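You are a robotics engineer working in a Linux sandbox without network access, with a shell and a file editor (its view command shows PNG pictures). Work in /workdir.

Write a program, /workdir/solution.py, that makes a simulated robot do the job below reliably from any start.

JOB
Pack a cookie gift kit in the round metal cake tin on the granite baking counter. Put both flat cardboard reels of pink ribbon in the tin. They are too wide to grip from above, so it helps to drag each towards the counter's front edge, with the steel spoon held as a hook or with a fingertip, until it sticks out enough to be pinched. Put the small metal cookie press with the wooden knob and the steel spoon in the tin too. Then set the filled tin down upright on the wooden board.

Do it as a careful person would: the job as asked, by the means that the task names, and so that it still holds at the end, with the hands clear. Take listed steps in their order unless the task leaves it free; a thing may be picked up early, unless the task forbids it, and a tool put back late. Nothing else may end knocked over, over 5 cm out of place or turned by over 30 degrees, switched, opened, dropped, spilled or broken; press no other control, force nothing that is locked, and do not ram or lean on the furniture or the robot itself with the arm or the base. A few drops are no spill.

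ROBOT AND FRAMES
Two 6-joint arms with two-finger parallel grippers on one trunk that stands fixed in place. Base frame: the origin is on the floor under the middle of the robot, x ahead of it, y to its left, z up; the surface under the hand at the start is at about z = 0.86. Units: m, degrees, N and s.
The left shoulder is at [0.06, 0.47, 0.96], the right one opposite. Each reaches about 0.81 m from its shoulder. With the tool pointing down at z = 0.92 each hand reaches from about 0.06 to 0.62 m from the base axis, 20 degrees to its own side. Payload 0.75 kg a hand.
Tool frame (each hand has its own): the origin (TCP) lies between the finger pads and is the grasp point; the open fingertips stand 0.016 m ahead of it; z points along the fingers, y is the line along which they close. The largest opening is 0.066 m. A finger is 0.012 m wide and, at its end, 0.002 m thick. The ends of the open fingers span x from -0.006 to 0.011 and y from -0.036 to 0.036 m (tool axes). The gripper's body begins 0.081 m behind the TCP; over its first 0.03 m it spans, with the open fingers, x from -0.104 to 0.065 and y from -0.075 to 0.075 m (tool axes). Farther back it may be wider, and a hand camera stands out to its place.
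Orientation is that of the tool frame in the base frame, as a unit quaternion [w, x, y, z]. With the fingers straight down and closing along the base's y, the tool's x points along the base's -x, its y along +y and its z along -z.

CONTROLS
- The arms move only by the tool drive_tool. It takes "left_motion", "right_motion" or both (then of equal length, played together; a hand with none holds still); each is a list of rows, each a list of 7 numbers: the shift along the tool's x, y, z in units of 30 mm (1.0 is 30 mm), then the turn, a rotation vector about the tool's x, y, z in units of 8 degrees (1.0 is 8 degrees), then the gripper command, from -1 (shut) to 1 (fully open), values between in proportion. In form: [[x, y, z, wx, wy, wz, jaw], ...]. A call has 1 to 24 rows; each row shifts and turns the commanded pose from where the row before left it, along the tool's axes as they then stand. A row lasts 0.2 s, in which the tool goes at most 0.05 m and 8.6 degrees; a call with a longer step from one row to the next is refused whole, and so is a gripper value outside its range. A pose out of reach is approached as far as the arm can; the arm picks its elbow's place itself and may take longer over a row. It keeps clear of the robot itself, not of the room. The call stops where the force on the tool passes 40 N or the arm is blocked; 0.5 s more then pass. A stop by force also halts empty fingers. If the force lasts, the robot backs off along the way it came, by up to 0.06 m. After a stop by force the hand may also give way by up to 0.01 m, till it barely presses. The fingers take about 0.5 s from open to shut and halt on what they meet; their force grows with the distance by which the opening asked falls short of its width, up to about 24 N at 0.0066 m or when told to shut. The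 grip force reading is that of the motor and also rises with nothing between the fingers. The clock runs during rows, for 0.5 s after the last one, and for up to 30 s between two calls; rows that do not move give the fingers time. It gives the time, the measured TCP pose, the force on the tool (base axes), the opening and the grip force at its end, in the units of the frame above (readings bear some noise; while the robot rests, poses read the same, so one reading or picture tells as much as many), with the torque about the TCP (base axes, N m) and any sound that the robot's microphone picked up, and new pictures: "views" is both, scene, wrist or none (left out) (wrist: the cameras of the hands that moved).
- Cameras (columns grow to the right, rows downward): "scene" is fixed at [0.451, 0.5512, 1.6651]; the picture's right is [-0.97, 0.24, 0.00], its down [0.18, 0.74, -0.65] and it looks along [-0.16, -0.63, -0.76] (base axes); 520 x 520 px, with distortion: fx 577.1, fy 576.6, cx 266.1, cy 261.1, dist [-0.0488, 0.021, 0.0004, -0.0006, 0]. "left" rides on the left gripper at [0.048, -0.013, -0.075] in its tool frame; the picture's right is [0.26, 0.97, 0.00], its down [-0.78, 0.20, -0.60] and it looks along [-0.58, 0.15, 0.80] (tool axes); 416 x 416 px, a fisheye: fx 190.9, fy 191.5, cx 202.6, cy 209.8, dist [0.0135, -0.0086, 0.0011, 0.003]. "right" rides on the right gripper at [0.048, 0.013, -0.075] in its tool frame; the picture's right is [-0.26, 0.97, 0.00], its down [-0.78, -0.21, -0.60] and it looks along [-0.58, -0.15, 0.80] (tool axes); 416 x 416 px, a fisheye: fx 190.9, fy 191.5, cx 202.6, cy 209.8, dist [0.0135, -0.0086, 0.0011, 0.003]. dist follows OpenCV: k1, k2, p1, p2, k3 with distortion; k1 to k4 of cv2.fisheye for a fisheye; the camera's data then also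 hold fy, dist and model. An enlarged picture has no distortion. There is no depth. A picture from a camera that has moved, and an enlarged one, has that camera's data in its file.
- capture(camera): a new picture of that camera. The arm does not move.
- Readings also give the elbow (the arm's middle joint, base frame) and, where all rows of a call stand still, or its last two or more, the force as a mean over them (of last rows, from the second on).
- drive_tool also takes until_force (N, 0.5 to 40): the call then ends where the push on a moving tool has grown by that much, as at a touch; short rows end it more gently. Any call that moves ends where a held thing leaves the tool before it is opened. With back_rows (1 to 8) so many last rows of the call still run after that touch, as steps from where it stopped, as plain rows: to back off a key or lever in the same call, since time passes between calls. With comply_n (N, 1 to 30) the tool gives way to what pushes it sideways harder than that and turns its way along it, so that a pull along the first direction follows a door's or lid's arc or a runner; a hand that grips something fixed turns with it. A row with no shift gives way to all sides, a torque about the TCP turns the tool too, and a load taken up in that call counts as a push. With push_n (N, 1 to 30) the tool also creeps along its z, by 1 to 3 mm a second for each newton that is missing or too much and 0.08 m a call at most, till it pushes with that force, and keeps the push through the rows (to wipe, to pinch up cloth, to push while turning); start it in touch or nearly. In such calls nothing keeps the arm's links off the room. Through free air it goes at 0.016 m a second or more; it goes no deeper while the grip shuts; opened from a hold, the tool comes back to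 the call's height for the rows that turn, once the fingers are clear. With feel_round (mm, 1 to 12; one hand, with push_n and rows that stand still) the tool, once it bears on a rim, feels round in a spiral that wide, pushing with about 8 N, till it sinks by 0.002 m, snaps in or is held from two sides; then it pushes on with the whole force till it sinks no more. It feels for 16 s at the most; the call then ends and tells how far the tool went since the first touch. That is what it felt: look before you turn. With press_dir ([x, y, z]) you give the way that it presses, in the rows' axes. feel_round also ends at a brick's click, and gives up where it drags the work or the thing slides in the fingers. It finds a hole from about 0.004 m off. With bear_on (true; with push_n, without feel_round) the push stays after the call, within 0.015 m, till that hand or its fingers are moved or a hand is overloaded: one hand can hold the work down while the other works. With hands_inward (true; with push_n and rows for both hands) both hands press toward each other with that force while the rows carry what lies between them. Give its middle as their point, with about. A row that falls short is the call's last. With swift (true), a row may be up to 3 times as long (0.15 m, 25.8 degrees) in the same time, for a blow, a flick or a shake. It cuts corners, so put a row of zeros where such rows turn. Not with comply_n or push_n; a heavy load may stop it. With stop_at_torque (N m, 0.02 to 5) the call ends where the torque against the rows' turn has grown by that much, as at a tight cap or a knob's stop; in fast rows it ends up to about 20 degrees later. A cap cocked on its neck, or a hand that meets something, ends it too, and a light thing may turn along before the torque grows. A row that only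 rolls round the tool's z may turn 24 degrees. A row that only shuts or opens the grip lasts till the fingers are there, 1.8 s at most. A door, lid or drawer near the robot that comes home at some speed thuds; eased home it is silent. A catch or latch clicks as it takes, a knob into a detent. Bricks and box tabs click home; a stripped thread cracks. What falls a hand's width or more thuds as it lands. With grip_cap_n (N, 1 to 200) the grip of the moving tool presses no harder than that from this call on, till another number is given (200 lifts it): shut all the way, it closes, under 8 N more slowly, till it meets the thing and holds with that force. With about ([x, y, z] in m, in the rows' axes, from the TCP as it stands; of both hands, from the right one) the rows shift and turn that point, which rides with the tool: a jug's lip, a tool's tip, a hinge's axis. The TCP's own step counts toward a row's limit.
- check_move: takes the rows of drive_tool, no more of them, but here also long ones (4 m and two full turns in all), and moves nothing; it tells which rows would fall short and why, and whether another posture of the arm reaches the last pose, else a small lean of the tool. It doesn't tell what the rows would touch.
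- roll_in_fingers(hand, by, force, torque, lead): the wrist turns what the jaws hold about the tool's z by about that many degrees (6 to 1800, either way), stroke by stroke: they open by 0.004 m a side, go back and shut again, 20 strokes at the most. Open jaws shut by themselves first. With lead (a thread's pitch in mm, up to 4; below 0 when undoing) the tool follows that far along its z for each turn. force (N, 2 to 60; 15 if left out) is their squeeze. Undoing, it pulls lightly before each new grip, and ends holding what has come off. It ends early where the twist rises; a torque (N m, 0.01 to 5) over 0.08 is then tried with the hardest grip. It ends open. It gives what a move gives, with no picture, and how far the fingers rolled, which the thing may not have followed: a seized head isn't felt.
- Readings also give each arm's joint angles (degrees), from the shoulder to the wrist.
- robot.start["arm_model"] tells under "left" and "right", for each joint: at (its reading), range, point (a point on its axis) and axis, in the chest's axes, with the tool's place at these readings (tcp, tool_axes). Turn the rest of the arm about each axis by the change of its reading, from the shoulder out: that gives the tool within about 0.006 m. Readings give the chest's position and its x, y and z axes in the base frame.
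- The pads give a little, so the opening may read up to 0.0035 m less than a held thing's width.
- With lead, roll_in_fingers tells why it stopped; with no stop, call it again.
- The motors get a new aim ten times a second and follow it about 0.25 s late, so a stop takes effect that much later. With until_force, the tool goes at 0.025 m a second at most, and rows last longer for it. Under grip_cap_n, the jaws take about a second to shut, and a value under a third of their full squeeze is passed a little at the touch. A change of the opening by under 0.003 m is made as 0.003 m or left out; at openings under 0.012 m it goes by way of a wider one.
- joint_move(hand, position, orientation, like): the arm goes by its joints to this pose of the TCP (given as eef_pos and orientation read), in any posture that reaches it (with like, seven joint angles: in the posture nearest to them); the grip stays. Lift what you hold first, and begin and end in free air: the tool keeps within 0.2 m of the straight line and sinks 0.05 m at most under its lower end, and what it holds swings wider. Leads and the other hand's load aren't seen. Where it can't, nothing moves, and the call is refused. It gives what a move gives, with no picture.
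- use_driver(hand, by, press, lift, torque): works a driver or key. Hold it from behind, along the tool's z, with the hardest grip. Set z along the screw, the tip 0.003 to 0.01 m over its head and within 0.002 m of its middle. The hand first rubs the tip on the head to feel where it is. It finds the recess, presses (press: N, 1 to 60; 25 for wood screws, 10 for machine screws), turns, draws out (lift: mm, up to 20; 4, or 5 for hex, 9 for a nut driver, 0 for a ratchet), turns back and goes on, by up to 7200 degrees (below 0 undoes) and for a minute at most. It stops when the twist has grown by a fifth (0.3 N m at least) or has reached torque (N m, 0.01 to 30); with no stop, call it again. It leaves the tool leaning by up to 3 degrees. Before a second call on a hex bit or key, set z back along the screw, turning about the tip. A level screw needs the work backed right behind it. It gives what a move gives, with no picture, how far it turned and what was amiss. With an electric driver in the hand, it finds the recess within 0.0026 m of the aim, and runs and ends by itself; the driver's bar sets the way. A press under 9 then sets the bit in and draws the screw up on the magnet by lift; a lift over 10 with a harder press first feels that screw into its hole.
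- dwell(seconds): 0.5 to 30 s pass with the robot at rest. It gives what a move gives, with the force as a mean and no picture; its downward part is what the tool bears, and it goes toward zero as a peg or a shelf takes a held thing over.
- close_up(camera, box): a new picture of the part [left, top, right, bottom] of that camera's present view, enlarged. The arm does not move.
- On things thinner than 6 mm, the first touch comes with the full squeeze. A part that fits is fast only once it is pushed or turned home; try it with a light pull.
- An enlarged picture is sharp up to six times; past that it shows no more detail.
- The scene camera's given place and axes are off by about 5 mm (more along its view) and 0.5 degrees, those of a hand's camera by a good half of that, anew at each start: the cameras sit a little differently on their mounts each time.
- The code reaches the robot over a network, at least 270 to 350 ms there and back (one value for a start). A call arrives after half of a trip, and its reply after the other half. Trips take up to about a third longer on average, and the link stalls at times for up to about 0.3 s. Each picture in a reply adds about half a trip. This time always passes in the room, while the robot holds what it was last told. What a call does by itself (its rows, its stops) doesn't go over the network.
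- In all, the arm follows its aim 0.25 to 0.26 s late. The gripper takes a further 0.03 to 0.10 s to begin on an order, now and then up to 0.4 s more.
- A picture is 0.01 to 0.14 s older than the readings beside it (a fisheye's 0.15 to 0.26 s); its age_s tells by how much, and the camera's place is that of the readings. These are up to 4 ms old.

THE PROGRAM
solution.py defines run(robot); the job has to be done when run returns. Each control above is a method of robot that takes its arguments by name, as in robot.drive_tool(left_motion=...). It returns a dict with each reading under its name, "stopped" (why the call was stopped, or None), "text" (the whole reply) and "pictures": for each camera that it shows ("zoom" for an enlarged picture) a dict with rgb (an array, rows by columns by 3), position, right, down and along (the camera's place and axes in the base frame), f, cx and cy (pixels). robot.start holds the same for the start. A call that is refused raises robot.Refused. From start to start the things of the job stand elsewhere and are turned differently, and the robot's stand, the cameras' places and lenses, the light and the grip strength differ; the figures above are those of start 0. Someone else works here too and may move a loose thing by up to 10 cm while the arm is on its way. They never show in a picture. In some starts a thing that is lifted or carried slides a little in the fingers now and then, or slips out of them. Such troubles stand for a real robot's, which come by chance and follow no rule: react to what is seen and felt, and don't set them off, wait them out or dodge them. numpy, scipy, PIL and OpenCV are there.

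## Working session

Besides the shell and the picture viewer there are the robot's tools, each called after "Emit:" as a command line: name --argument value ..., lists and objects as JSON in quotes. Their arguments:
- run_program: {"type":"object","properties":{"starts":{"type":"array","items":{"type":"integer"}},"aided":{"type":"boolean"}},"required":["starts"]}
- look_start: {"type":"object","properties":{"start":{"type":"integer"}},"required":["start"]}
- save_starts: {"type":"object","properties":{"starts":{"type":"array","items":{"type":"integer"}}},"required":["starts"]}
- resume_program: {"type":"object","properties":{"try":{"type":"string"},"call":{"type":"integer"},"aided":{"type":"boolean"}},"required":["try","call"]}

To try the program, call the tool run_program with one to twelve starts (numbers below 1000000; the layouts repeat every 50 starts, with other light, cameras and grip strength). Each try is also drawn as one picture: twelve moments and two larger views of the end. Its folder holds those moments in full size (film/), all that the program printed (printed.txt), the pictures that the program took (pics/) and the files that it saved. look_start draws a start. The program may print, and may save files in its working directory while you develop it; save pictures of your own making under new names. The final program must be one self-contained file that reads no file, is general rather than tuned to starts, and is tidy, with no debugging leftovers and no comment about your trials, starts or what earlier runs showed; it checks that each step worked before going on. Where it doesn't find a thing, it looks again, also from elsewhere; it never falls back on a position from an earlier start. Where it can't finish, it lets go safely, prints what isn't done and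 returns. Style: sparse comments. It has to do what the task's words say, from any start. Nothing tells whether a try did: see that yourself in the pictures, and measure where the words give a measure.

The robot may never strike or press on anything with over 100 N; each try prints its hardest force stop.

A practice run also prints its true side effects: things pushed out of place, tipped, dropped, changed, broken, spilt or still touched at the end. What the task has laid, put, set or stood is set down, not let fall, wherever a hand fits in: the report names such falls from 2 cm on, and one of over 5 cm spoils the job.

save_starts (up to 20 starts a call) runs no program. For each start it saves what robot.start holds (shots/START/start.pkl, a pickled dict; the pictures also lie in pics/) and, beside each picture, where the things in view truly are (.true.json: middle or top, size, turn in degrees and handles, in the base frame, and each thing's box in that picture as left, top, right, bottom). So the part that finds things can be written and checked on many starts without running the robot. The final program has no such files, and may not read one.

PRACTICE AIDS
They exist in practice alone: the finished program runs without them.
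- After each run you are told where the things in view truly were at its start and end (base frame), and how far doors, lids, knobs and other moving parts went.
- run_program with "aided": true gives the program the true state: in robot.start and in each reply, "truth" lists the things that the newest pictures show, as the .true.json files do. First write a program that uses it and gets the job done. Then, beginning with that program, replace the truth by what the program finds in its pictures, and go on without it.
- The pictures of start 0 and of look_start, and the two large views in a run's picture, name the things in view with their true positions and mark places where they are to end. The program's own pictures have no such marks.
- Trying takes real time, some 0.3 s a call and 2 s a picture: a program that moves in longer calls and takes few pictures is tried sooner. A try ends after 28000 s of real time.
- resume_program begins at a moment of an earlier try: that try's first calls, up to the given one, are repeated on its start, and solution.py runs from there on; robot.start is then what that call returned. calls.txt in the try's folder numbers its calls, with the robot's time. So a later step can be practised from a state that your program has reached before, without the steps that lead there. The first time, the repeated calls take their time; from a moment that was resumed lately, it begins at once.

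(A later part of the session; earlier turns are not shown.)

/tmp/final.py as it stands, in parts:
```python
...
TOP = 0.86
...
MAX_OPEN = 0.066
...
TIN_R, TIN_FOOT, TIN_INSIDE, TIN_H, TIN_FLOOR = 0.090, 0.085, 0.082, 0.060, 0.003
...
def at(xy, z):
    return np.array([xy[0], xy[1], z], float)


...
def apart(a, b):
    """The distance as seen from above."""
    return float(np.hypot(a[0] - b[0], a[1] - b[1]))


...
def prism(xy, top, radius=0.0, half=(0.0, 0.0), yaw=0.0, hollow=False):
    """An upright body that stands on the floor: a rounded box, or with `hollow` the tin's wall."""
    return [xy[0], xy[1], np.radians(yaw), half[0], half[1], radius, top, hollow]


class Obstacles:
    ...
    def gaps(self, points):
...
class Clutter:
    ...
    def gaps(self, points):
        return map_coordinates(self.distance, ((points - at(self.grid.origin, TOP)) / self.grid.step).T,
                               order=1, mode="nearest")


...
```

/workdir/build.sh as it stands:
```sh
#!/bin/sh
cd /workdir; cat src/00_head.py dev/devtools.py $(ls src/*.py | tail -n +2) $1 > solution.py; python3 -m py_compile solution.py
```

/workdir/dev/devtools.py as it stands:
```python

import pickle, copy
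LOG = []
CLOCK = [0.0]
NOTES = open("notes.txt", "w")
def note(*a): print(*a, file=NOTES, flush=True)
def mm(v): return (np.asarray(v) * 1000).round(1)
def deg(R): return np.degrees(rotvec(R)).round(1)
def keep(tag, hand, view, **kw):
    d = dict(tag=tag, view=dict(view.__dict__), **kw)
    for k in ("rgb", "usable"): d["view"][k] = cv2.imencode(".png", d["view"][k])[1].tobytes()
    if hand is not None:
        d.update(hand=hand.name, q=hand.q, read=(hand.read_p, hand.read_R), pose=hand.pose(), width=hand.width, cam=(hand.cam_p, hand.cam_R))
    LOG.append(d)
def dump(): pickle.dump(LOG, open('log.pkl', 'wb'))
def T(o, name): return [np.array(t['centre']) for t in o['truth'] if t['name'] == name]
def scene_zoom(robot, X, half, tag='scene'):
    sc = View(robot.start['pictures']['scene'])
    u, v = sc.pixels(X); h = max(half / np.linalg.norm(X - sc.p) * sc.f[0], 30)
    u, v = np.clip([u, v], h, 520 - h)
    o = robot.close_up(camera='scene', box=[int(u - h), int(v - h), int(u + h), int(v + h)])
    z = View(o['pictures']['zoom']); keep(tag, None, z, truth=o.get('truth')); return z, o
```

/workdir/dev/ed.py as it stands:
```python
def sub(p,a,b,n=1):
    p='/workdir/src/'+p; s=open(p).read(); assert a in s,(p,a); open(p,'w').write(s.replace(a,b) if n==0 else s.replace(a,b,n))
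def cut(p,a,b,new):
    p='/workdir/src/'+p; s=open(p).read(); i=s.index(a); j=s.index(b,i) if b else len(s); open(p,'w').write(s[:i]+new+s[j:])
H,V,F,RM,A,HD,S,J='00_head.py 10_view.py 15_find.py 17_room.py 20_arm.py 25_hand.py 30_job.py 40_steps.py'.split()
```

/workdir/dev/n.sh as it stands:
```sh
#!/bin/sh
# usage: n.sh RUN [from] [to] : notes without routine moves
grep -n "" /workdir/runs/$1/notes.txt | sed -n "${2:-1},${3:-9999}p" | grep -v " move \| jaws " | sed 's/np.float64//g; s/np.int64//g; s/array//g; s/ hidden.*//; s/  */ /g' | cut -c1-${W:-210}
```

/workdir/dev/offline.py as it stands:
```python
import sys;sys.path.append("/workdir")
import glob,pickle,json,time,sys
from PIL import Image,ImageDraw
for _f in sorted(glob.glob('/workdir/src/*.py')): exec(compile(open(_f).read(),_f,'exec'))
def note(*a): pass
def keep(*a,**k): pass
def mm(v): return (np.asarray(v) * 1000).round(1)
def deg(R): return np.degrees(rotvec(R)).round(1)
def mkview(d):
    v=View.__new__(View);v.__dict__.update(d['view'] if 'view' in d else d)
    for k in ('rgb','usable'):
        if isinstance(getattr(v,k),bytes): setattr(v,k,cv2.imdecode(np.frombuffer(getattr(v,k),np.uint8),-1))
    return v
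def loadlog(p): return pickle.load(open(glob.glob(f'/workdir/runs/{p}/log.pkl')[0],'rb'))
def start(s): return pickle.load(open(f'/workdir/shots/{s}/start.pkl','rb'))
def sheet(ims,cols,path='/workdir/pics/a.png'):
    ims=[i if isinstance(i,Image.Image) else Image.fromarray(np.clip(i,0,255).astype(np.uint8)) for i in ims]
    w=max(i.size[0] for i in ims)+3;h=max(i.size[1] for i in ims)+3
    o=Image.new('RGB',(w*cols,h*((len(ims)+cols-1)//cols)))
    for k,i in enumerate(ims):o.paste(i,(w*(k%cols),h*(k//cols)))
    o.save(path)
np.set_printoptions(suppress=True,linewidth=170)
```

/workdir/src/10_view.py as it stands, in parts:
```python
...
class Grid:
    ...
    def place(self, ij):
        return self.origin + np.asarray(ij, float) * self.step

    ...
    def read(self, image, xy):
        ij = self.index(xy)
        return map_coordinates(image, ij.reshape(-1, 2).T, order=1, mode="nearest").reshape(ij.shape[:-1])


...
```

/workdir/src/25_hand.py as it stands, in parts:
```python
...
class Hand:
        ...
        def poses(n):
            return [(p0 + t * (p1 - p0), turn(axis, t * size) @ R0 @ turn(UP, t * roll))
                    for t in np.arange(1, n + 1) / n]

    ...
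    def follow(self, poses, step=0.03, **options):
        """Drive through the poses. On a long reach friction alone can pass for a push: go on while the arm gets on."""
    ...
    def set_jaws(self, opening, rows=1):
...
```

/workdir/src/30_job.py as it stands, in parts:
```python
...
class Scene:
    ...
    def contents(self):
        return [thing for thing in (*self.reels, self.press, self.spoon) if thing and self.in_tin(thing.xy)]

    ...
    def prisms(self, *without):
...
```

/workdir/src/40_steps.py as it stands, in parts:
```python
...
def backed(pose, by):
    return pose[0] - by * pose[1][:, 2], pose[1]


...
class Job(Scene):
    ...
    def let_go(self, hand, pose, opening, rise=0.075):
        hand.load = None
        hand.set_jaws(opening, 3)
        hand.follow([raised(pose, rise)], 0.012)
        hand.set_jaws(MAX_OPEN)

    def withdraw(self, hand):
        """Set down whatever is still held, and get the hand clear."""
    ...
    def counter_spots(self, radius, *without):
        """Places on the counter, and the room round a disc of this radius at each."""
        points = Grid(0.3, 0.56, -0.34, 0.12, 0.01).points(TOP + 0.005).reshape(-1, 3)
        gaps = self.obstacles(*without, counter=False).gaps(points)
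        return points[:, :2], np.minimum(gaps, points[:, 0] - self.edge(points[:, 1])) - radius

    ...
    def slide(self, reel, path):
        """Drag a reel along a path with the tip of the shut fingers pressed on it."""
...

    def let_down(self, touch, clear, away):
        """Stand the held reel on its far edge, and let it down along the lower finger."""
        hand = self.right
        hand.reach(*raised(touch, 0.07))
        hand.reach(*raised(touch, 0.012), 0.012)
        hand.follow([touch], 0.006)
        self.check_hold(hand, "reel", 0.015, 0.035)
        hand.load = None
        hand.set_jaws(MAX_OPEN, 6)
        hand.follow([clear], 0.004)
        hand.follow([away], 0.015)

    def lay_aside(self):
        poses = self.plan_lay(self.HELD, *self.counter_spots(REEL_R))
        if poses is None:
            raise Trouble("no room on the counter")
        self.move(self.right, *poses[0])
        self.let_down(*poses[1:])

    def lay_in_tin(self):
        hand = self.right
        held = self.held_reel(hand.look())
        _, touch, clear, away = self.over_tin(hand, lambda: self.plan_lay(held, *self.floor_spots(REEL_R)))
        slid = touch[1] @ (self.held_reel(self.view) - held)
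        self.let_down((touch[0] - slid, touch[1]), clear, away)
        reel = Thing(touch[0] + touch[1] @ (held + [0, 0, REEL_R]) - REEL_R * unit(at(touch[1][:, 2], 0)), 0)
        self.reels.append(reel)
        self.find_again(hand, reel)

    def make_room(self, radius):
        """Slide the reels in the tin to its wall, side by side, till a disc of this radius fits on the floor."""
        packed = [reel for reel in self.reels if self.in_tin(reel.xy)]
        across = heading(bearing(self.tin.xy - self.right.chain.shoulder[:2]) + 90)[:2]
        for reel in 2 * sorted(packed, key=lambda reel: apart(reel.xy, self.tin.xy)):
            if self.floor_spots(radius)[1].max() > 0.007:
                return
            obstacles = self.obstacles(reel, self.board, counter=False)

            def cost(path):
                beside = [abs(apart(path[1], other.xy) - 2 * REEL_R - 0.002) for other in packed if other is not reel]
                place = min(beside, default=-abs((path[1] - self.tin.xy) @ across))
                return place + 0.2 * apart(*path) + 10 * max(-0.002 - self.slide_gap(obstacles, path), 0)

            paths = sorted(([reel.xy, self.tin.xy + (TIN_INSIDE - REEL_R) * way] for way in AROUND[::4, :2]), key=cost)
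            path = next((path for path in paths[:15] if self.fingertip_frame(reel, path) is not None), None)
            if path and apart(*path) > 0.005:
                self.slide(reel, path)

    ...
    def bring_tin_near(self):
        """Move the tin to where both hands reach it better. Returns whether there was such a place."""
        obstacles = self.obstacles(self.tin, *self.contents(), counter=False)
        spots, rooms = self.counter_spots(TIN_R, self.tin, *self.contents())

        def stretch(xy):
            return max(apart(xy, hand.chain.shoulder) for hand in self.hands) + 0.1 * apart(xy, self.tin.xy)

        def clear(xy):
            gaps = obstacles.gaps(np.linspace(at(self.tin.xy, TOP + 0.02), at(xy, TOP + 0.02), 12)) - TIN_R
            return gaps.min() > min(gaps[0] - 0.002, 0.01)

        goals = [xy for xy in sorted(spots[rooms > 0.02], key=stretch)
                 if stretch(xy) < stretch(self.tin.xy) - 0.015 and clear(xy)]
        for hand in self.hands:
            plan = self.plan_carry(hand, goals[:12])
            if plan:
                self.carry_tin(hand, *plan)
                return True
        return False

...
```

```bash
cd /workdir && python3 - <<'E'
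exec(open('dev/ed.py').read())
sub(J,'''        spots, rooms = self.counter_spots(TIN_R, self.tin, *self.contents())

        def stretch(xy):
            return max(apart(xy, hand.chain.shoulder) for hand in self.hands) + 0.1 * apart(xy, self.tin.xy)
''','''        loose = Obstacles(self.prisms(self.tin, self.board, *self.contents()) + [prism(self.tin.xy, 0)])
        spots, rooms = self.counter_spots(TIN_R, self.tin, *self.contents())

        def stretch(xy):
            crowding = max(TIN_R + 0.045 - loose.gaps(at(xy, TOP + 0.005)[None])[0], 0)
            reach = max(apart(xy, hand.chain.shoulder) for hand in self.hands)
            return reach + 2 * crowding + 0.1 * apart(xy, self.tin.xy)
''')
sub(J,'''"""Move the tin to where both hands reach it better. Returns whether there was such a place."""''','''"""Move the tin to a roomy place that both hands reach better. Returns whether there was one."""''')
sub(J,'''            if path and apart(*path) > 0.005:
                self.slide(reel, path)''','''            if path and apart(*path) > 0.005 and reel.sure > 0:
                self.slide(reel, path)''')
sub(J,'''    def let_down(self, touch, clear, away):
        """Stand the held reel on its far edge, and let it down along the lower finger."""
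''','''    def let_down(self, held, touch, clear, away):
        """Stand the held reel on its far edge, and let it down along the lower finger."""
''')
sub(J,'''        hand.load = None
        hand.set_jaws(MAX_OPEN, 6)
''','''        hand.load = None
        if held[2] > self.HELD[2] + 0.006:
            hand.set_jaws(hand.width + 0.008)
            hand.follow([backed(touch, self.HELD[2] + 0.002 - held[2])], 0.004)
        hand.set_jaws(MAX_OPEN, 6)
''')
sub(J,'''        self.let_down(*poses[1:])''','''        self.let_down(self.HELD, *poses[1:])''')
sub(J,'''        self.let_down((touch[0] - slid, touch[1]), clear, away)''','''        self.let_down(held + slid @ touch[1], (touch[0] - slid, touch[1]), clear, away)''')
E
cat > dev/shallow.py <<'E'


_pinch_pose = Job.pinch_pose
_pinch = Job.pinch
def _shallow_pinch(self, reel):
    def pose(xy, R):
        p, R = _pinch_pose(self, xy, R)
        return p - 0.0115 * R[:, 2], R
    self.pinch_pose = pose
    try:
        return _pinch(self, reel)
    finally:
        del self.pinch_pose
Job.pinch = _shallow_pinch
E
./build.sh dev/shallow.py; grep -h "^held" runs/02[89]*/notes.txt | awk '{print $NF}' | tr -d ']' | sort -n | tr '\n' ' '
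```

```text
        29.9 30.1 30.9 31.9 32.3 32.4 32.8 32.9 32.9 33.1 33.2 33.3 33.6 33.7 33.7 33.9 34.1 34.2 34.4 34.6 34.6 34.6 34.8 34.8 34.9 34.9 35.1 35.1 35.2 35.5 35.8 36.1 36.2 36.4 36.4 36.5 36.6 36.6 36.6 36.7 37.2 37.2 37.2 37.3 37.3 37.4 37.6 37.8 37.8 37.9 38.6 38.6 38.7 38.9 39.6 40.3 40.3 41.1 41.5 42.4 42.9 43.9 44.2 44.9 
```

Emit:
run_program --starts '[86,87,88]' --aided true

```text
start 86: the program ran to its end; ended at 434 s after 211 calls; force stops 0; side effects: none; picture: runs/032_start86/film.png
truly, at the start (base frame, m): ribbon reel middle [0.301, 0.036, 0.871], turned -167.0 degrees; round cake tin middle [0.48, -0.08, 0.89], turned 90.0 degrees; ribbon reel middle [0.323, -0.123, 0.871], turned -38.0 degrees; star cookie press middle [0.393, 0.07, 0.88], turned 90.0 degrees; table spoon middle [0.299, 0.12, 0.863], turned -180.0 degrees; wooden spice board middle [0.45, 0.21, 0.866], turned -180.0 degrees; dish of apricot glaze middle [0.37, -0.32, 0.873], turned 90.0 degrees; stand mixer tilt head middle [0.547, 0.4, 1.15], turned to -0.0 degrees (shut 0.0, open 55.0); stand mixer bowl middle [0.49, 0.381, 0.954], turned -90.0 degrees; stand mixer speed dial middle [0.64, 0.344, 1.01], turned to 0.0 degrees (shut 0.0, open 120.0); pastry brush middle [0.37, -0.45, 0.866], turned -180.0 degrees; stand mixer middle [0.537, 0.4, 0.977], turned -90.0 degrees; baking counter second drawer middle [0.408, -0.21, 0.716], slid to 0.0 (shut 0.0, open 0.38); plain layer gateau middle [0.65, -0.28, 0.978], turned 90.0 degrees; kitchen scale tare button middle [0.604, 0.025, 0.879], slid to -0.0 (shut 0.0, open 0.002); icing turntable plate middle [0.65, -0.28, 0.946], turned to 0.0 degrees (shut 0.0, open 360.0)
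truly, at the end (base frame, m): ribbon reel middle [0.47, 0.219, 0.886], turned -76.0 degrees; round cake tin middle [0.432, 0.199, 0.902], turned 150.0 degrees; ribbon reel middle [0.398, 0.229, 0.886], turned 59.0 degrees; star cookie press middle [0.414, 0.152, 0.895], turned -117.0 degrees; table spoon middle [0.418, 0.154, 0.924], turned 103.0 degrees; wooden spice board middle [0.45, 0.21, 0.866], turned -180.0 degrees; dish of apricot glaze middle [0.37, -0.32, 0.873], turned 90.0 degrees; pastry brush middle [0.37, -0.45, 0.866], turned -180.0 degrees; stand mixer bowl middle [0.49, 0.381, 0.954], turned -90.0 degrees
truly, parts that move: stand mixer tilt head turns from 0 (shut) to 55 (open) degrees: -0 at the start, -0 to -0 on the way, -0 at the end; stand mixer speed dial turns from 0 (shut) to 120 (open) degrees: 0 at the start, 0 to 0 on the way, 0 at the end; baking counter second drawer slides from 0 (shut) to 380 (open) mm: 0 at the start, 0 to 0 on the way, 0 at the end; kitchen scale tare button slides from 0 (shut) to 2 (open) mm: -0 at the start, -0 to -0 on the way, -0 at the end; icing turntable plate turns from 0 (shut) to 360 (open) degrees: 0 at the start, 0 to 0 on the way, 0 at the end; baking counter first drawer slides from 0 (shut) to 380 (open) mm: 0 at the start, 0 to 0 on the way, 0 at the end; stand mixer whisk turns from 0 (shut) to 360 (open) degrees: 0 at the start, 0 to 0 on the way, 0 at the end; tart shell iron lid turns from 0 (shut) to 100 (open) degrees: -0 at the start, -0 to -0 on the way, -0 at the end
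Done.

start 87: the program ran to its end; ended at 485 s after 244 calls; force stops 0; side effects: none; picture: runs/032_start87/film.png
truly, at the start (base frame, m): ribbon reel middle [0.306, -0.053, 0.871], turned -69.0 degrees; round cake tin middle [0.48, -0.13, 0.89], turned 90.0 degrees; ribbon reel middle [0.327, -0.168, 0.871], turned -148.0 degrees; star cookie press middle [0.362, 0.041, 0.88], turned 178.0 degrees; table spoon middle [0.286, 0.14, 0.863], turned -97.0 degrees; wooden spice board middle [0.45, 0.16, 0.866], turned -180.0 degrees; dish of apricot glaze middle [0.37, -0.37, 0.873], turned 90.0 degrees; stand mixer bowl middle [0.49, 0.33, 0.954], turned -90.0 degrees; stand mixer whisk middle [0.49, 0.35, 0.947], turned to 0.0 degrees (shut 0.0, open 360.0); stand mixer tilt head middle [0.548, 0.35, 1.15], turned to -0.0 degrees (shut 0.0, open 55.0); plain layer gateau middle [0.65, -0.33, 0.978], turned 90.0 degrees; kitchen scale tare button middle [0.604, -0.025, 0.879], slid to -0.0 (shut 0.0, open 0.002); icing turntable plate middle [0.65, -0.33, 0.946], turned to 0.0 degrees (shut 0.0, open 360.0); pastry brush middle [0.37, -0.5, 0.866], turned 180.0 degrees; baking counter second drawer middle [0.408, -0.26, 0.716], slid to 0.0 (shut 0.0, open 0.38); stand mixer speed dial middle [0.64, 0.294, 1.01], turned to 0.0 degrees (shut 0.0, open 120.0)
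truly, at the end (base frame, m): ribbon reel middle [0.462, 0.156, 0.886], turned 5.0 degrees; round cake tin middle [0.421, 0.148, 0.902], turned 144.0 degrees; ribbon reel middle [0.39, 0.175, 0.886], turned -54.0 degrees; star cookie press middle [0.411, 0.112, 0.895], turned -4.0 degrees; table spoon middle [0.392, 0.156, 0.921], turned -8.0 degrees; wooden spice board middle [0.45, 0.16, 0.866], turned -180.0 degrees; dish of apricot glaze middle [0.37, -0.37, 0.873], turned 90.0 degrees; pastry brush middle [0.37, -0.5, 0.866], turned 180.0 degrees; stand mixer bowl middle [0.49, 0.33, 0.954], turned -90.0 degrees; stand mixer whisk middle [0.49, 0.35, 0.947], turned to 0.0 degrees (shut 0.0, open 360.0)
truly, parts that move: stand mixer whisk turns from 0 (shut) to 360 (open) degrees: 0 at the start, 0 to 0 on the way, 0 at the end; stand mixer tilt head turns from 0 (shut) to 55 (open) degrees: -0 at the start, -0 to -0 on the way, -0 at the end; kitchen scale tare button slides from 0 (shut) to 2 (open) mm: -0 at the start, -0 to -0 on the way, -0 at the end; icing turntable plate turns from 0 (shut) to 360 (open) degrees: 0 at the start, 0 to 0 on the way, 0 at the end; baking counter second drawer slides from 0 (shut) to 380 (open) mm: 0 at the start, 0 to 0 on the way, 0 at the end; stand mixer speed dial turns from 0 (shut) to 120 (open) degrees: 0 at the start, 0 to 0 on the way, 0 at the end; baking counter first drawer slides from 0 (shut) to 380 (open) mm: 0 at the start, 0 to 0 on the way, 0 at the end; tart shell iron lid turns from 0 (shut) to 100 (open) degrees: -0 at the start, -0 to -0 on the way, -0 at the end
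the reel has moved
Done.

start 88: the program ran to its end; ended at 410 s after 202 calls; force stops 0; side effects: none; picture: runs/032_start88/film.png
truly, at the start (base frame, m): ribbon reel middle [0.254, -0.093, 0.871], turned 107.0 degrees; round cake tin middle [0.48, -0.13, 0.89], turned 90.0 degrees; ribbon reel middle [0.318, -0.256, 0.871], turned 35.0 degrees; star cookie press middle [0.442, 0.027, 0.88], turned 104.0 degrees; table spoon middle [0.265, 0.157, 0.863], turned 108.0 degrees; wooden spice board middle [0.45, 0.16, 0.866], turned -180.0 degrees; dish of apricot glaze middle [0.37, -0.37, 0.873], turned 90.0 degrees; stand mixer bowl middle [0.49, 0.33, 0.954], turned -90.0 degrees; stand mixer whisk middle [0.49, 0.35, 0.947], turned to 0.0 degrees (shut 0.0, open 360.0); pastry brush middle [0.37, -0.5, 0.866], turned 180.0 degrees; stand mixer tilt head middle [0.548, 0.35, 1.15], turned to -0.0 degrees (shut 0.0, open 55.0); plain layer gateau middle [0.65, -0.33, 0.978], turned 90.0 degrees; kitchen scale tare button middle [0.604, -0.025, 0.879], slid to -0.0 (shut 0.0, open 0.002); icing turntable plate middle [0.65, -0.33, 0.946], turned to 0.0 degrees (shut 0.0, open 360.0); baking counter second drawer middle [0.408, -0.26, 0.716], slid to 0.0 (shut 0.0, open 0.38); stand mixer speed dial middle [0.64, 0.294, 1.01], turned to 0.0 degrees (shut 0.0, open 120.0)
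truly, at the end (base frame, m): ribbon reel middle [0.471, 0.155, 0.886], turned -153.0 degrees; round cake tin middle [0.429, 0.148, 0.902], turned 152.0 degrees; ribbon reel middle [0.404, 0.181, 0.886], turned 131.0 degrees; star cookie press middle [0.412, 0.105, 0.895], turned -71.0 degrees; table spoon middle [0.39, 0.17, 0.923], turned -8.0 degrees; wooden spice board middle [0.45, 0.16, 0.866], turned -180.0 degrees; dish of apricot glaze middle [0.37, -0.37, 0.873], turned 90.0 degrees; pastry brush middle [0.37, -0.5, 0.866], turned 180.0 degrees; stand mixer bowl middle [0.49, 0.33, 0.954], turned -90.0 degrees; stand mixer whisk middle [0.49, 0.35, 0.947], turned to 0.0 degrees (shut 0.0, open 360.0)
truly, parts that move: stand mixer whisk turns from 0 (shut) to 360 (open) degrees: 0 at the start, 0 to 0 on the way, 0 at the end; stand mixer tilt head turns from 0 (shut) to 55 (open) degrees: -0 at the start, -0 to -0 on the way, -0 at the end; kitchen scale tare button slides from 0 (shut) to 2 (open) mm: -0 at the start, -0 to -0 on the way, -0 at the end; icing turntable plate turns from 0 (shut) to 360 (open) degrees: 0 at the start, 0 to 0 on the way, 0 at the end; baking counter second drawer slides from 0 (shut) to 380 (open) mm: 0 at the start, 0 to 0 on the way, 0 at the end; stand mixer speed dial turns from 0 (shut) to 120 (open) degrees: 0 at the start, 0 to 0 on the way, 0 at the end; baking counter first drawer slides from 0 (shut) to 380 (open) mm: 0 at the start, 0 to 0 on the way, 0 at the end; tart shell iron lid turns from 0 (shut) to 100 (open) degrees: -0 at the start, -0 to -0 on the way, -0 at the end
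Done.
```

```bash
cd /workdir && for s in 86 87 88; do echo == $s; grep -h "^held\|TROUBLE\|STOPPED" runs/032_start$s/notes.txt | cut -c1-150; done
```

```text
== 86
held [ 4.4  0.  45.6]
held [ 4.2  0.  43.2]
held [ 5.6  0.  41.7]
held [ 5.9  0.  39.6]
== 87
held [ 4.1  0.  48.2]
held [ 4.8  0.  44.6]
held [ 4.   0.  49.2]
held [ 4.8  0.  45.8]
== 88
held [ 2.6  0.  50. ]
held [ 3.2  0.  47.3]
held [ 2.9  0.  48.4]
held [ 4.2  0.  45.4]
```

```bash
cd /workdir && ./build.sh dev/inject.py
```

```text
(no output)
```

Emit:
run_program --starts '[82,84,85]' --aided true

```text
start 82: the program ran to its end; ended at 979 s after 440 calls; force stops 0; side effects: none; picture: runs/033_start82/film.png
truly, at the start (base frame, m): ribbon reel middle [0.267, -0.029, 0.871], turned 3.0 degrees; round cake tin middle [0.48, -0.13, 0.89], turned 90.0 degrees; ribbon reel middle [0.326, -0.175, 0.871], turned 56.0 degrees; star cookie press middle [0.397, 0.003, 0.88], turned 104.0 degrees; table spoon middle [0.292, 0.118, 0.863], turned -89.0 degrees; wooden spice board middle [0.447, 0.148, 0.866], turned 180.0 degrees; stand mixer bowl middle [0.49, 0.331, 0.954], turned -90.0 degrees; dish of apricot glaze middle [0.37, -0.37, 0.873], turned 90.0 degrees; stand mixer whisk middle [0.49, 0.35, 0.947], turned to 0.0 degrees (shut 0.0, open 360.0); stand mixer tilt head middle [0.547, 0.35, 1.15], turned to -0.0 degrees (shut 0.0, open 55.0); kitchen scale tare button middle [0.604, -0.025, 0.879], slid to -0.0 (shut 0.0, open 0.002); stand mixer speed dial middle [0.64, 0.294, 1.01], turned to 0.0 degrees (shut 0.0, open 120.0); stand mixer middle [0.537, 0.35, 0.977], turned -90.0 degrees; baking counter second drawer middle [0.408, -0.26, 0.716],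 slid to 0.0 (shut 0.0, open 0.38); baking counter first drawer middle [0.408, 0.28, 0.716], slid to 0.0 (shut 0.0, open 0.38)
truly, at the end (base frame, m): ribbon reel middle [0.396, 0.172, 0.886], turned 110.0 degrees; round cake tin middle [0.417, 0.135, 0.902], turned 172.0 degrees; ribbon reel middle [0.33, -0.176, 0.894], turned 111.0 degrees; star cookie press middle [0.367, 0.117, 0.895], turned -159.0 degrees; table spoon middle [0.37, 0.113, 0.923], turned 79.0 degrees; wooden spice board middle [0.447, 0.148, 0.866], turned 180.0 degrees; dish of apricot glaze middle [0.37, -0.37, 0.873], turned 90.0 degrees; stand mixer whisk middle [0.49, 0.35, 0.947], turned to 0.0 degrees (shut 0.0, open 360.0); stand mixer bowl middle [0.49, 0.331, 0.954], turned -90.0 degrees; pastry brush middle [0.37, -0.5, 0.866], turned -180.0 degrees
truly, parts that move: stand mixer whisk turns from 0 (shut) to 360 (open) degrees: 0 at the start, 0 to 0 on the way, 0 at the end; stand mixer tilt head turns from 0 (shut) to 55 (open) degrees: -0 at the start, -0 to -0 on the way, -0 at the end; kitchen scale tare button slides from 0 (shut) to 2 (open) mm: -0 at the start, -0 to -0 on the way, -0 at the end; stand mixer speed dial turns from 0 (shut) to 120 (open) degrees: 0 at the start, 0 to 0 on the way, 0 at the end; baking counter second drawer slides from 0 (shut) to 380 (open) mm: 0 at the start, 0 to 0 on the way, 0 at the end; baking counter first drawer slides from 0 (shut) to 380 (open) mm: 0 at the start, 0 to 0 on the way, 0 at the end; icing turntable plate turns from 0 (shut) to 360 (open) degrees: 0 at the start, 0 to 0 on the way, 0 at the end; tart shell iron lid turns from 0 (shut) to 100 (open) degrees: -0 at the start, -0 to -0 on the way, -0 at the end
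injected ('reel', 1) [ 0.217 -0.113  0.926] 0.0
both reels in the tin: the right hand has lost its load
the reel has moved
injected ('reel', 3) [ 0.324 -0.191  0.987] 0.0
both reels in the tin: the right hand has lost its load
injected ('press', 1) [ 0.327 -0.113  0.935] 0.0
the press in the tin: the right hand has lost its load
injected ('spoon', 1) [0.304 0.002 0.946] 0.0
the spoon in the tin: the right hand has lost its load
injected ('tin', 1) [ 0.348 -0.163  0.933] 0.0009
Done.

start 84: the program ran to its end; ended at 730 s after 339 calls; force stops 0; side effects: none; picture: runs/033_start84/film.png
truly, at the start (base frame, m): ribbon reel middle [0.253, -0.072, 0.871], turned -169.0 degrees; round cake tin middle [0.48, -0.13, 0.89], turned 90.0 degrees; ribbon reel middle [0.294, -0.259, 0.871], turned -103.0 degrees; star cookie press middle [0.393, 0.02, 0.88], turned 90.0 degrees; table spoon middle [0.3, 0.07, 0.863], turned 180.0 degrees; wooden spice board middle [0.45, 0.16, 0.866], turned -180.0 degrees; dish of apricot glaze middle [0.37, -0.37, 0.873], turned 90.0 degrees; stand mixer bowl middle [0.49, 0.33, 0.954], turned -90.0 degrees; stand mixer whisk middle [0.49, 0.35, 0.947], turned to 0.0 degrees (shut 0.0, open 360.0); stand mixer tilt head middle [0.548, 0.35, 1.15], turned to -0.0 degrees (shut 0.0, open 55.0); kitchen scale tare button middle [0.604, -0.025, 0.879], slid to -0.0 (shut 0.0, open 0.002); pastry brush middle [0.37, -0.5, 0.866], turned 180.0 degrees; plain layer gateau middle [0.65, -0.33, 0.978], turned 90.0 degrees; icing turntable plate middle [0.65, -0.33, 0.946], turned to 0.0 degrees (shut 0.0, open 360.0); stand mixer speed dial middle [0.64, 0.294, 1.01], turned to 0.0 degrees (shut 0.0, open 120.0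); baking counter second drawer middle [0.408, -0.26, 0.716], slid to 0.0 (shut 0.0, open 0.38)
truly, at the end (base frame, m): ribbon reel middle [0.478, 0.159, 0.886], turned -77.0 degrees; round cake tin middle [0.435, 0.15, 0.902], turned 154.0 degrees; ribbon reel middle [0.414, 0.188, 0.886], turned 21.0 degrees; star cookie press middle [0.411, 0.114, 0.895], turned -94.0 degrees; table spoon middle [0.426, 0.161, 0.918], turned -17.0 degrees; wooden spice board middle [0.45, 0.16, 0.866], turned 180.0 degrees; dish of apricot glaze middle [0.37, -0.37, 0.873], turned 90.0 degrees; pastry brush middle [0.37, -0.5, 0.866], turned 180.0 degrees; stand mixer whisk middle [0.49, 0.35, 0.947], turned to 0.0 degrees (shut 0.0, open 360.0); stand mixer bowl middle [0.49, 0.33, 0.954], turned -90.0 degrees
truly, parts that move: stand mixer whisk turns from 0 (shut) to 360 (open) degrees: 0 at the start, 0 to 0 on the way, 0 at the end; stand mixer tilt head turns from 0 (shut) to 55 (open) degrees: -0 at the start, -0 to -0 on the way, -0 at the end; kitchen scale tare button slides from 0 (shut) to 2 (open) mm: -0 at the start, -0 to -0 on the way, -0 at the end; icing turntable plate turns from 0 (shut) to 360 (open) degrees: 0 at the start, 0 to 0 on the way, 0 at the end; stand mixer speed dial turns from 0 (shut) to 120 (open) degrees: 0 at the start, 0 to 0 on the way, 0 at the end; baking counter second drawer slides from 0 (shut) to 380 (open) mm: 0 at the start, 0 to 0 on the way, 0 at the end; baking counter first drawer slides from 0 (shut) to 380 (open) mm: 0 at the start, 0 to 0 on the way, 0 at the end; tart shell iron lid turns from 0 (shut) to 100 (open) degrees: -0 at the start, -0 to -0 on the way, -0 at the end
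injected ('reel', 1) [ 0.213 -0.079  0.927] 0.0
both reels in the tin: the right hand has lost its load
injected ('reel', 3) [ 0.277 -0.262  0.976] 0.0
both reels in the tin: the right hand has lost its load
injected ('press', 1) [ 0.394 -0.     0.958] 0.0
the press in the tin: the right hand has lost its load
injected ('spoon', 1) [ 0.356 -0.014  0.941] 0.0
the spoon in the tin: the right hand has lost its load
injected ('tin', 1) [ 0.398 -0.135  0.93 ] 0.0011
Done.

start 85: the program ran to its end; ended at 807 s after 381 calls; force stops 0; side effects: none; picture: runs/033_start85/film.png
truly, at the start (base frame, m): ribbon reel middle [0.272, 0.027, 0.871], turned 41.0 degrees; round cake tin middle [0.48, -0.08, 0.89], turned 90.0 degrees; ribbon reel middle [0.271, -0.11, 0.871], turned -83.0 degrees; star cookie press middle [0.393, 0.07, 0.88], turned 90.0 degrees; table spoon middle [0.3, 0.12, 0.863], turned 180.0 degrees; wooden spice board middle [0.45, 0.21, 0.866], turned -180.0 degrees; dish of apricot glaze middle [0.37, -0.32, 0.873], turned 90.0 degrees; stand mixer bowl middle [0.49, 0.38, 0.954], turned -90.0 degrees; stand mixer whisk middle [0.49, 0.4, 0.947], turned to 0.0 degrees (shut 0.0, open 360.0); stand mixer tilt head middle [0.548, 0.4, 1.15], turned to -0.0 degrees (shut 0.0, open 55.0); kitchen scale tare button middle [0.604, 0.025, 0.879], slid to -0.0 (shut 0.0, open 0.002); baking counter second drawer middle [0.408, -0.21, 0.716], slid to 0.0 (shut 0.0, open 0.38); pastry brush middle [0.37, -0.45, 0.866], turned 180.0 degrees; plain layer gateau middle [0.65, -0.28, 0.978], turned 90.0 degrees; stand mixer speed dial middle [0.64, 0.344, 1.01], turned to 0.0 degrees (shut 0.0, open 120.0); icing turntable plate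 middle [0.65, -0.28, 0.946], turned to 0.0 degrees (shut 0.0, open 360.0)
truly, at the end (base frame, m): ribbon reel middle [0.392, 0.175, 0.886], turned 139.0 degrees; round cake tin middle [0.43, 0.194, 0.902], turned 176.0 degrees; ribbon reel middle [0.43, 0.236, 0.886], turned 72.0 degrees; star cookie press middle [0.453, 0.167, 0.895], turned -160.0 degrees; table spoon middle [0.387, 0.206, 0.934], turned -96.0 degrees; wooden spice board middle [0.45, 0.21, 0.866], turned -180.0 degrees; dish of apricot glaze middle [0.37, -0.32, 0.873], turned 90.0 degrees; pastry brush middle [0.37, -0.45, 0.866], turned 180.0 degrees; stand mixer bowl middle [0.49, 0.38, 0.954], turned -90.0 degrees; stand mixer whisk middle [0.49, 0.4, 0.947], turned to 0.0 degrees (shut 0.0, open 360.0)
truly, parts that move: stand mixer whisk turns from 0 (shut) to 360 (open) degrees: 0 at the start, 0 to 0 on the way, 0 at the end; stand mixer tilt head turns from 0 (shut) to 55 (open) degrees: -0 at the start, -0 to -0 on the way, -0 at the end; kitchen scale tare button slides from 0 (shut) to 2 (open) mm: -0 at the start, -0 to -0 on the way, -0 at the end; baking counter second drawer slides from 0 (shut) to 380 (open) mm: 0 at the start, 0 to 0 on the way, 0 at the end; stand mixer speed dial turns from 0 (shut) to 120 (open) degrees: 0 at the start, 0 to 0 on the way, 0 at the end; icing turntable plate turns from 0 (shut) to 360 (open) degrees: 0 at the start, 0 to 0 on the way, 0 at the end; baking counter first drawer slides from 0 (shut) to 380 (open) mm: 0 at the start, 0 to 0 on the way, 0 at the end; tart shell iron lid turns from 0 (shut) to 100 (open) degrees: -0 at the start, -0 to -0 on the way, -0 at the end
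injected ('reel', 1) [ 0.208 -0.111  0.927] 0.0
both reels in the tin: the right hand has lost its load
injected ('reel', 3) [ 0.218 -0.086  0.951] 0.0
both reels in the tin: the right hand has lost its load
injected ('press', 1) [ 0.321 -0.041  0.948] 0.0
the press in the tin: the right hand has lost its load
injected ('tin', 1) [ 0.369 -0.116  0.933] 0.0014
injected ('spoon', 1) [ 0.371 -0.008  1.012] 0.0
the spoon in the tin: the left hand has lost its load
Not done: the spoon in the tin
```

```bash
cd /workdir && sh dev/n.sh 033_start82 | grep -n "survey\|=====\|INJ\|TROUBLE\|MOVED\|seen reel" | cut -c1-330 | head -90
```

```text
10:19:survey [0.006 0.227] [('tin', ([ 0.4833, -0.1497]), 0.24, 0), ('board', ([0.45 , 0.128]), 1.49, 0), ('press', ([ 0.3981, -0.0167]), (0.24), 0), ('spoon', ([0.2984, 0.0975]), 1.38, -88), ('reel', ([ 0.2728, -
13:22:===== both reels in the tin
17:27: seen reel [ 0.2722 -0.0472] 0 0.64 gone 0.5
21:35: seen reel [ 0.2711 -0.1144] 0 0.44 gone 67.2
25:41: seen reel [ 0.2707 -0.115 ] 0 0.38 gone 0.6
28:44:===== both reels in the tin
32:49: seen reel [ 0.2706 -0.1152] 0 0.64 gone 0.3
33:50: seen reel [ 0.3295 -0.1923] 0 0.23 gone 3.1
35:55: seen reel [ 0.2704 -0.115 ] 0 0.58 gone 0.4
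38:61: seen reel [ 0.3293 -0.1925] 0 0.19 gone 0.3
39:62: seen reel [ 0.2444 -0.1154] 0 0.6 gone 2.0
40:63:===== both reels in the tin
44:68: seen reel [ 0.3294 -0.1926] 0 0.19 gone 0.1
45:69: seen reel [ 0.2442 -0.1154] 0 0.6 gone 0.2
47:74: seen reel [ 0.2444 -0.115 ] 0 0.55 gone 0.4
50:80: seen reel [ 0.242 -0.1159] 0 0.6 gone 0.2
51:81: seen reel [ 0.3293 -0.1924] 0 0.19 gone 0.3
52:82:===== both reels in the tin
56:87: seen reel [ 0.241 -0.1161] 0 0.24 gone 1.1
57:88: seen reel [ 0.3275 -0.1921] 0 0.09 gone 1.9
58:93:INJECTED ('reel', 1) [ 0.217 -0.113 0.926] 0.0
59:95:TROUBLE the right hand has lost its load
66:114:survey [0.006 0.227] [('tin', ([ 0.483 , -0.1494]), 0.28, 0), ('board', ([0.4499, 0.126 ]), 1.46, -1), ('press', ([ 0.3983, -0.0167]), (0.24), 0), ('spoon', ([0.2988, 0.0975]), 1.35, -89), ('reel', ([ 0.267
67:115:===== both reels in the tin
71:120: seen reel [ 0.2662 -0.1115] 0 0.62 gone 0.8
72:121: seen reel [ 0.3293 -0.1923] 0 0.19 gone 2.4
75:129: seen reel [ 0.2659 -0.1113] 0 0.59 gone 0.4
78:135: seen reel [ 0.3293 -0.1924] 0 0.18 gone 0.1
79:136: seen reel [ 0.2411 -0.111 ] 0 0.58 gone 1.0
81:138:===== both reels in the tin
85:143: seen reel [ 0.2402 -0.1115] 0 0.24 gone 1.1
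86:144: seen reel [ 0.3273 -0.1922] 0 0.09 gone 2.0
92:156: seen reel [ 0.3514 -0.1958] 0 0.14 gone 22.4
96:167: seen reel [ 0.4921 -0.1439] 0 0.46 gone 1.5
98:169:===== both reels in the tin
102:174: seen reel [ 0.4911 -0.143 ] 0 0.17 gone 1.3
103:175: seen reel [ 0.3298 -0.1928] 0 0.66 gone 21.8
104:176:MOVED the reel has moved
105:177:===== both reels in the tin
109:182: seen reel [ 0.3295 -0.1927] 0 0.62 gone 0.3
110:183: seen reel [ 0.4915 -0.1426] 0 0.15 gone 1.5
112:188: seen reel [ 0.3292 -0.1926] 0 0.58 gone 0.3
115:194: seen reel [ 0.2431 -0.1939] 0 0.57 gone 2.4
116:195: seen reel [ 0.4898 -0.1431] 0 0.07 gone 2.4
117:196:===== both reels in the tin
121:201: seen reel [ 0.4919 -0.1439] 0 0.63 gone 0.2
124:212: seen reel [ 0.5112 -0.1834] 0 0.55 gone 0.8
127:216: seen reel [ 0.2425 -0.1943] 0 0.24 gone 0.8
131:226:INJECTED ('reel', 3) [ 0.324 -0.191 0.987] 0.0
132:228:TROUBLE the right hand has lost its load
139:245:survey [0.006 0.227] [('tin', ([ 0.4831, -0.1494]), 0.26, 0), ('board', ([0.4499, 0.126 ]), 1.47, -1), ('press', ([ 0.3985, -0.0166]), (0.25), 0), ('spoon', ([0.2987, 0.0975]), 1.31, -89), ('reel', ([ 0.509
148:264:survey [0.006 0.227] [('tin', ([ 0.4831, -0.1494]), 0.26, 0), ('board', ([0.4499, 0.126 ]), 1.47, -1), ('press', ([ 0.3983, -0.0182]), (0.33), 0), ('spoon', ([0.2993, 0.0961]), 1.31, -90), ('reel', ([ 0.510
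149:265:===== the press in the tin
154:271: seen reel [ 0.5099 -0.182 ] 0 0.14 gone 1.5
158:280:INJECTED ('press', 1) [ 0.327 -0.113 0.935] 0.0
159:282:TROUBLE the right hand has lost its load
166:301:survey [0.006 0.227] [('tin', ([ 0.483 , -0.1494]), 0.26, 0), ('board', ([0.45 , 0.1255]), 1.47, -1), ('press', ([ 0.3972, -0.0183]), (0.25), 0), ('spoon', ([0.2987, 0.0975]), 1.39, -89), ('reel', ([ 0.5097
175:320:survey [0.006 0.227] [('tin', ([ 0.483 , -0.1494]), 0.26, 0), ('board', ([0.45 , 0.1255]), 1.47, -1), ('press', ([ 0.397 , -0.0197]), (0.33), 0), ('spoon', ([0.2987, 0.0975]), 1.39, -89), ('reel', ([ 0.5106
176:321:===== the press in the tin
181:327: seen reel [ 0.5098 -0.1822] 0 0.14 gone 1.6
187:341: seen reel [ 0.5114 -0.1831] 0 0.27 gone 1.0
191:353: seen reel [ 0.5092 -0.1821] 0 0.25 gone 2.5
199:369:survey [0.006 0.227] [('tin', ([ 0.4831, -0.1495]), 0.26, 0), ('board', ([0.4499, 0.126 ]), 1.46, -1), ('press', ([ 0.4592, -0.1222]), (0.22), 0), ('spoon', ([0.2987, 0.0975]), 1.35, -89), ('reel', ([ 0.509
208:388:survey [0.006 0.227] [('tin', ([ 0.4831, -0.1495]), 0.26, 0), ('board', ([0.4499, 0.126 ]), 1.46, -1), ('press', ([ 0.4582, -0.1206]), (0.25), 0), ('spoon', ([0.2987, 0.0975]), 1.35, -89), ('reel', ([ 0.510
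209:389:===== the spoon in the tin
215:401:INJECTED ('spoon', 1) [0.304 0.002 0.946] 0.0
216:403:TROUBLE the right hand has lost its load
227:426:survey [0.006 0.227] [('tin', ([ 0.483 , -0.1495]), 0.26, 0), ('board', ([0.45 , 0.1255]), 1.46, -1), ('press', ([ 0.4595, -0.122 ]), (0.22), 0), ('spoon', ([0.2928, 0.032 ]), 1.19, -73), ('reel', ([ 0.5098
245:454:survey [0.006 0.227] [('tin', ([ 0.483 , -0.1495]), 0.26, 0), ('board', ([0.45 , 0.1255]), 1.46, -1), ('press', ([ 0.4583, -0.1207]), (0.27), 0), ('spoon', ([0.2928, 0.032 ]), 1.19, -73), ('reel', ([ 0.5105
246:455:===== the spoon in the tin
257:484: seen reel [ 0.5092 -0.1819] 0 0.17 gone 1.8
270:505:survey [0.006 0.227] [('tin', ([ 0.4833, -0.1494]), 0.23, 0), ('board', ([0.4499, 0.126 ]), 1.47, -1), ('press', ([ 0.4593, -0.122 ]), (0.21), 0), ('spoon', ([ 0.4443, -0.1677]), 0.85, 326), ('reel', ([ 0.5
290:535:survey [0.006 0.227] [('tin', ([ 0.4833, -0.1494]), 0.23, 0), ('board', ([0.4499, 0.126 ]), 1.47, -1), ('press', ([ 0.458 , -0.1206]), (0.25), 0), ('spoon', ([ 0.4443, -0.1677]), 0.85, 326), ('reel', ([ 0.5
291:536:===== the tin on the board
294:541: seen reel [ 0.511 -0.1796] 0 0.06 gone 3.7
300:549: seen reel [ 0.5105 -0.1832] 0 0.3 gone 0.2
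308:565:INJECTED ('tin', 1) [ 0.348 -0.163 0.933] 0.0009
324:597:survey [0.006 0.227] [('tin', ([ 0.3253, -0.0468]), 0.27, 0), ('board', ([0.45 , 0.125]), 1.46, 0), ('press', ([ 0.2843, -0.0129]), (0.18), 0), ('spoon', ([ 0.2911, -0.0095]), 0.64, 24), ('reel', ([ 0.3447,
325:598:===== the tin on the board
```

View /workdir/runs/033_start82/film.png

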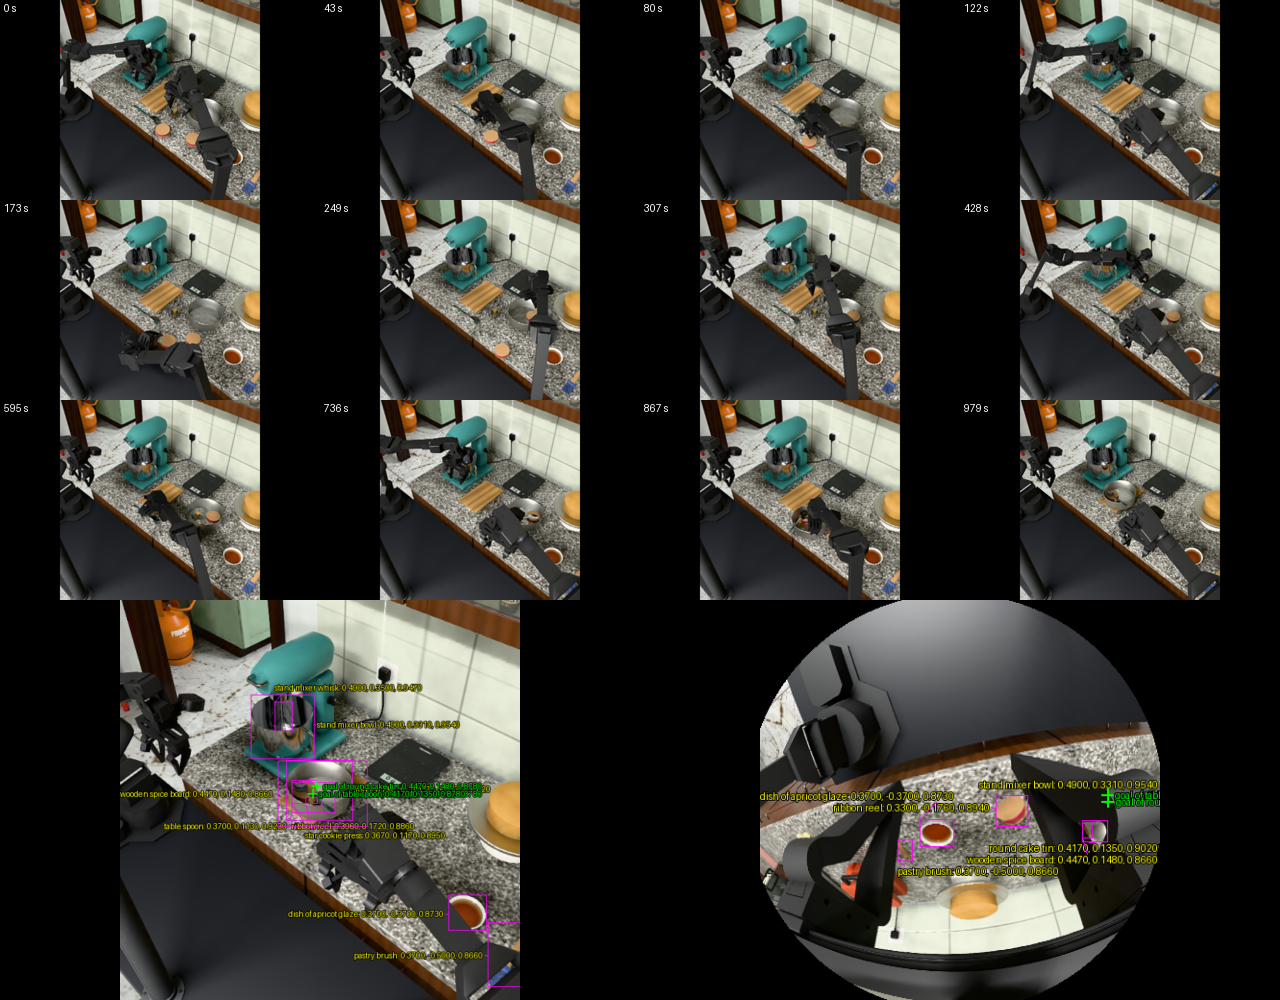

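```bash
cd /workdir && W=600 sh dev/n.sh 033_start82 560 700 | grep "survey\|=====\|INJ\|TROUBLE\|MOVED\|seen \|carry" | cut -c1-420; echo; W=600 sh dev/n.sh 033_start85 | grep "survey\|=====\|INJ\|TROUBLE\|MOVED\|spoon " | tail -14 | cut -c1-420; cat dev/show.py | head -30
```

```text
565:INJECTED ('tin', 1) [ 0.348 -0.163 0.933] 0.0009
575: seen tin [ 0.3259 -0.0472] 0 0.34 gone 19.0
576: seen press [ 0.2855 -0.0151] 0 0.16 gone 16.9
597:survey [0.006 0.227] [('tin', ([ 0.3253, -0.0468]), 0.27, 0), ('board', ([0.45 , 0.125]), 1.46, 0), ('press', ([ 0.2843, -0.0129]), (0.18), 0), ('spoon', ([ 0.2911, -0.0095]), 0.64, 24), ('reel', ([ 0.3447, -0.0074]), (0.2), 0), ('reel', ([ 0.3525, -0.0806]), 0, 0)]
598:===== the tin on the board
602: seen board [0.4525 0.1271] 1 1.41 gone 3.2
603: seen tin [ 0.3235 -0.047 ] 0 0.04 gone 1.8
605:carry left (117.17731829984083, 90, 0) [0.42864251 0.11666962] 60
608: seen tin [ 0.3249 -0.0469] 0 0.39 gone 0.4
609: seen press [ 0.2844 -0.0136] 0 0.42 gone 0.6
612: seen tin [ 0.3258 -0.0475] 0 0.08 gone 1.0
613: seen press [ 0.287 -0.0109] 0 0.15 gone 3.7
633: seen tin [0.4223 0.113 ] 0 0.22 gone 7.4
634: seen press [0.4064 0.1276] 0 0.34 gone 46.9
637: seen tin [0.4212 0.1137] 0 0.15 gone 1.3

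507: spoon in tin 0.29 68
508: spoon in tin 0.47 262
509:survey [-0.002 0.218] [('tin', ([ 0.3382, -0.0309]), 0.24, 0), ('board', ([0.443, 0.205]), 1.51, 0), ('press', ([ 0.3075, -0.0545]), (0.34), 0), ('reel', ([ 0.3783, -0.0275]), (0.41), 0), ('reel', ([0.3168, 0.0064]), (0.2), 0)]
510:===== the tin on the board
576: spoon in tin 0.44 78
577: spoon in tin 0.46 242
578: spoon in tin 0.38 274
579:survey [-0.002 0.218] [('tin', ([0.4256, 0.1898]), 0.12, 0), ('board', ([0.448, 0.205]), 1.43, 0), ('press', ([0.4492, 0.1587]), (0.25), 0), ('reel', ([0.4265, 0.2305]), (0.13), 0), ('reel', ([0.3894, 0.1697]), 0, 0)]
612: spoon in tin 0.46 84
613: spoon in tin 0.46 242
614: spoon in tin 0.38 274
615: spoon in tin 0.3 324
616: spoon in tin 0.39 264
617:survey [-0.002 0.218] [('tin', ([0.4251, 0.1902]), 0.13, 0), ('board', ([0.448, 0.205]), 1.43, 0), ('press', ([0.4483, 0.1591]), (0.26), 0), ('reel', ([0.426 , 0.2308]), (0.18), 0), ('reel', ([0.3889, 0.1701]), 0, 0)]
exec(open('/workdir/dev/offline.py').read())
L=loadlog(sys.argv[1]); ims=[]
for k in map(int,sys.argv[2:]):
    v=mkview(L[k]); im=v.rgb.copy()
    c,_=cv2.findContours(v.usable,cv2.RETR_LIST,cv2.CHAIN_APPROX_NONE); cv2.drawContours(im,c,-1,(0,255,0),1)
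    cv2.putText(im,str(k),(3,14),0,0.5,(255,255,0)); ims.append(im)
sheet(ims,min(4,len(ims)))
```

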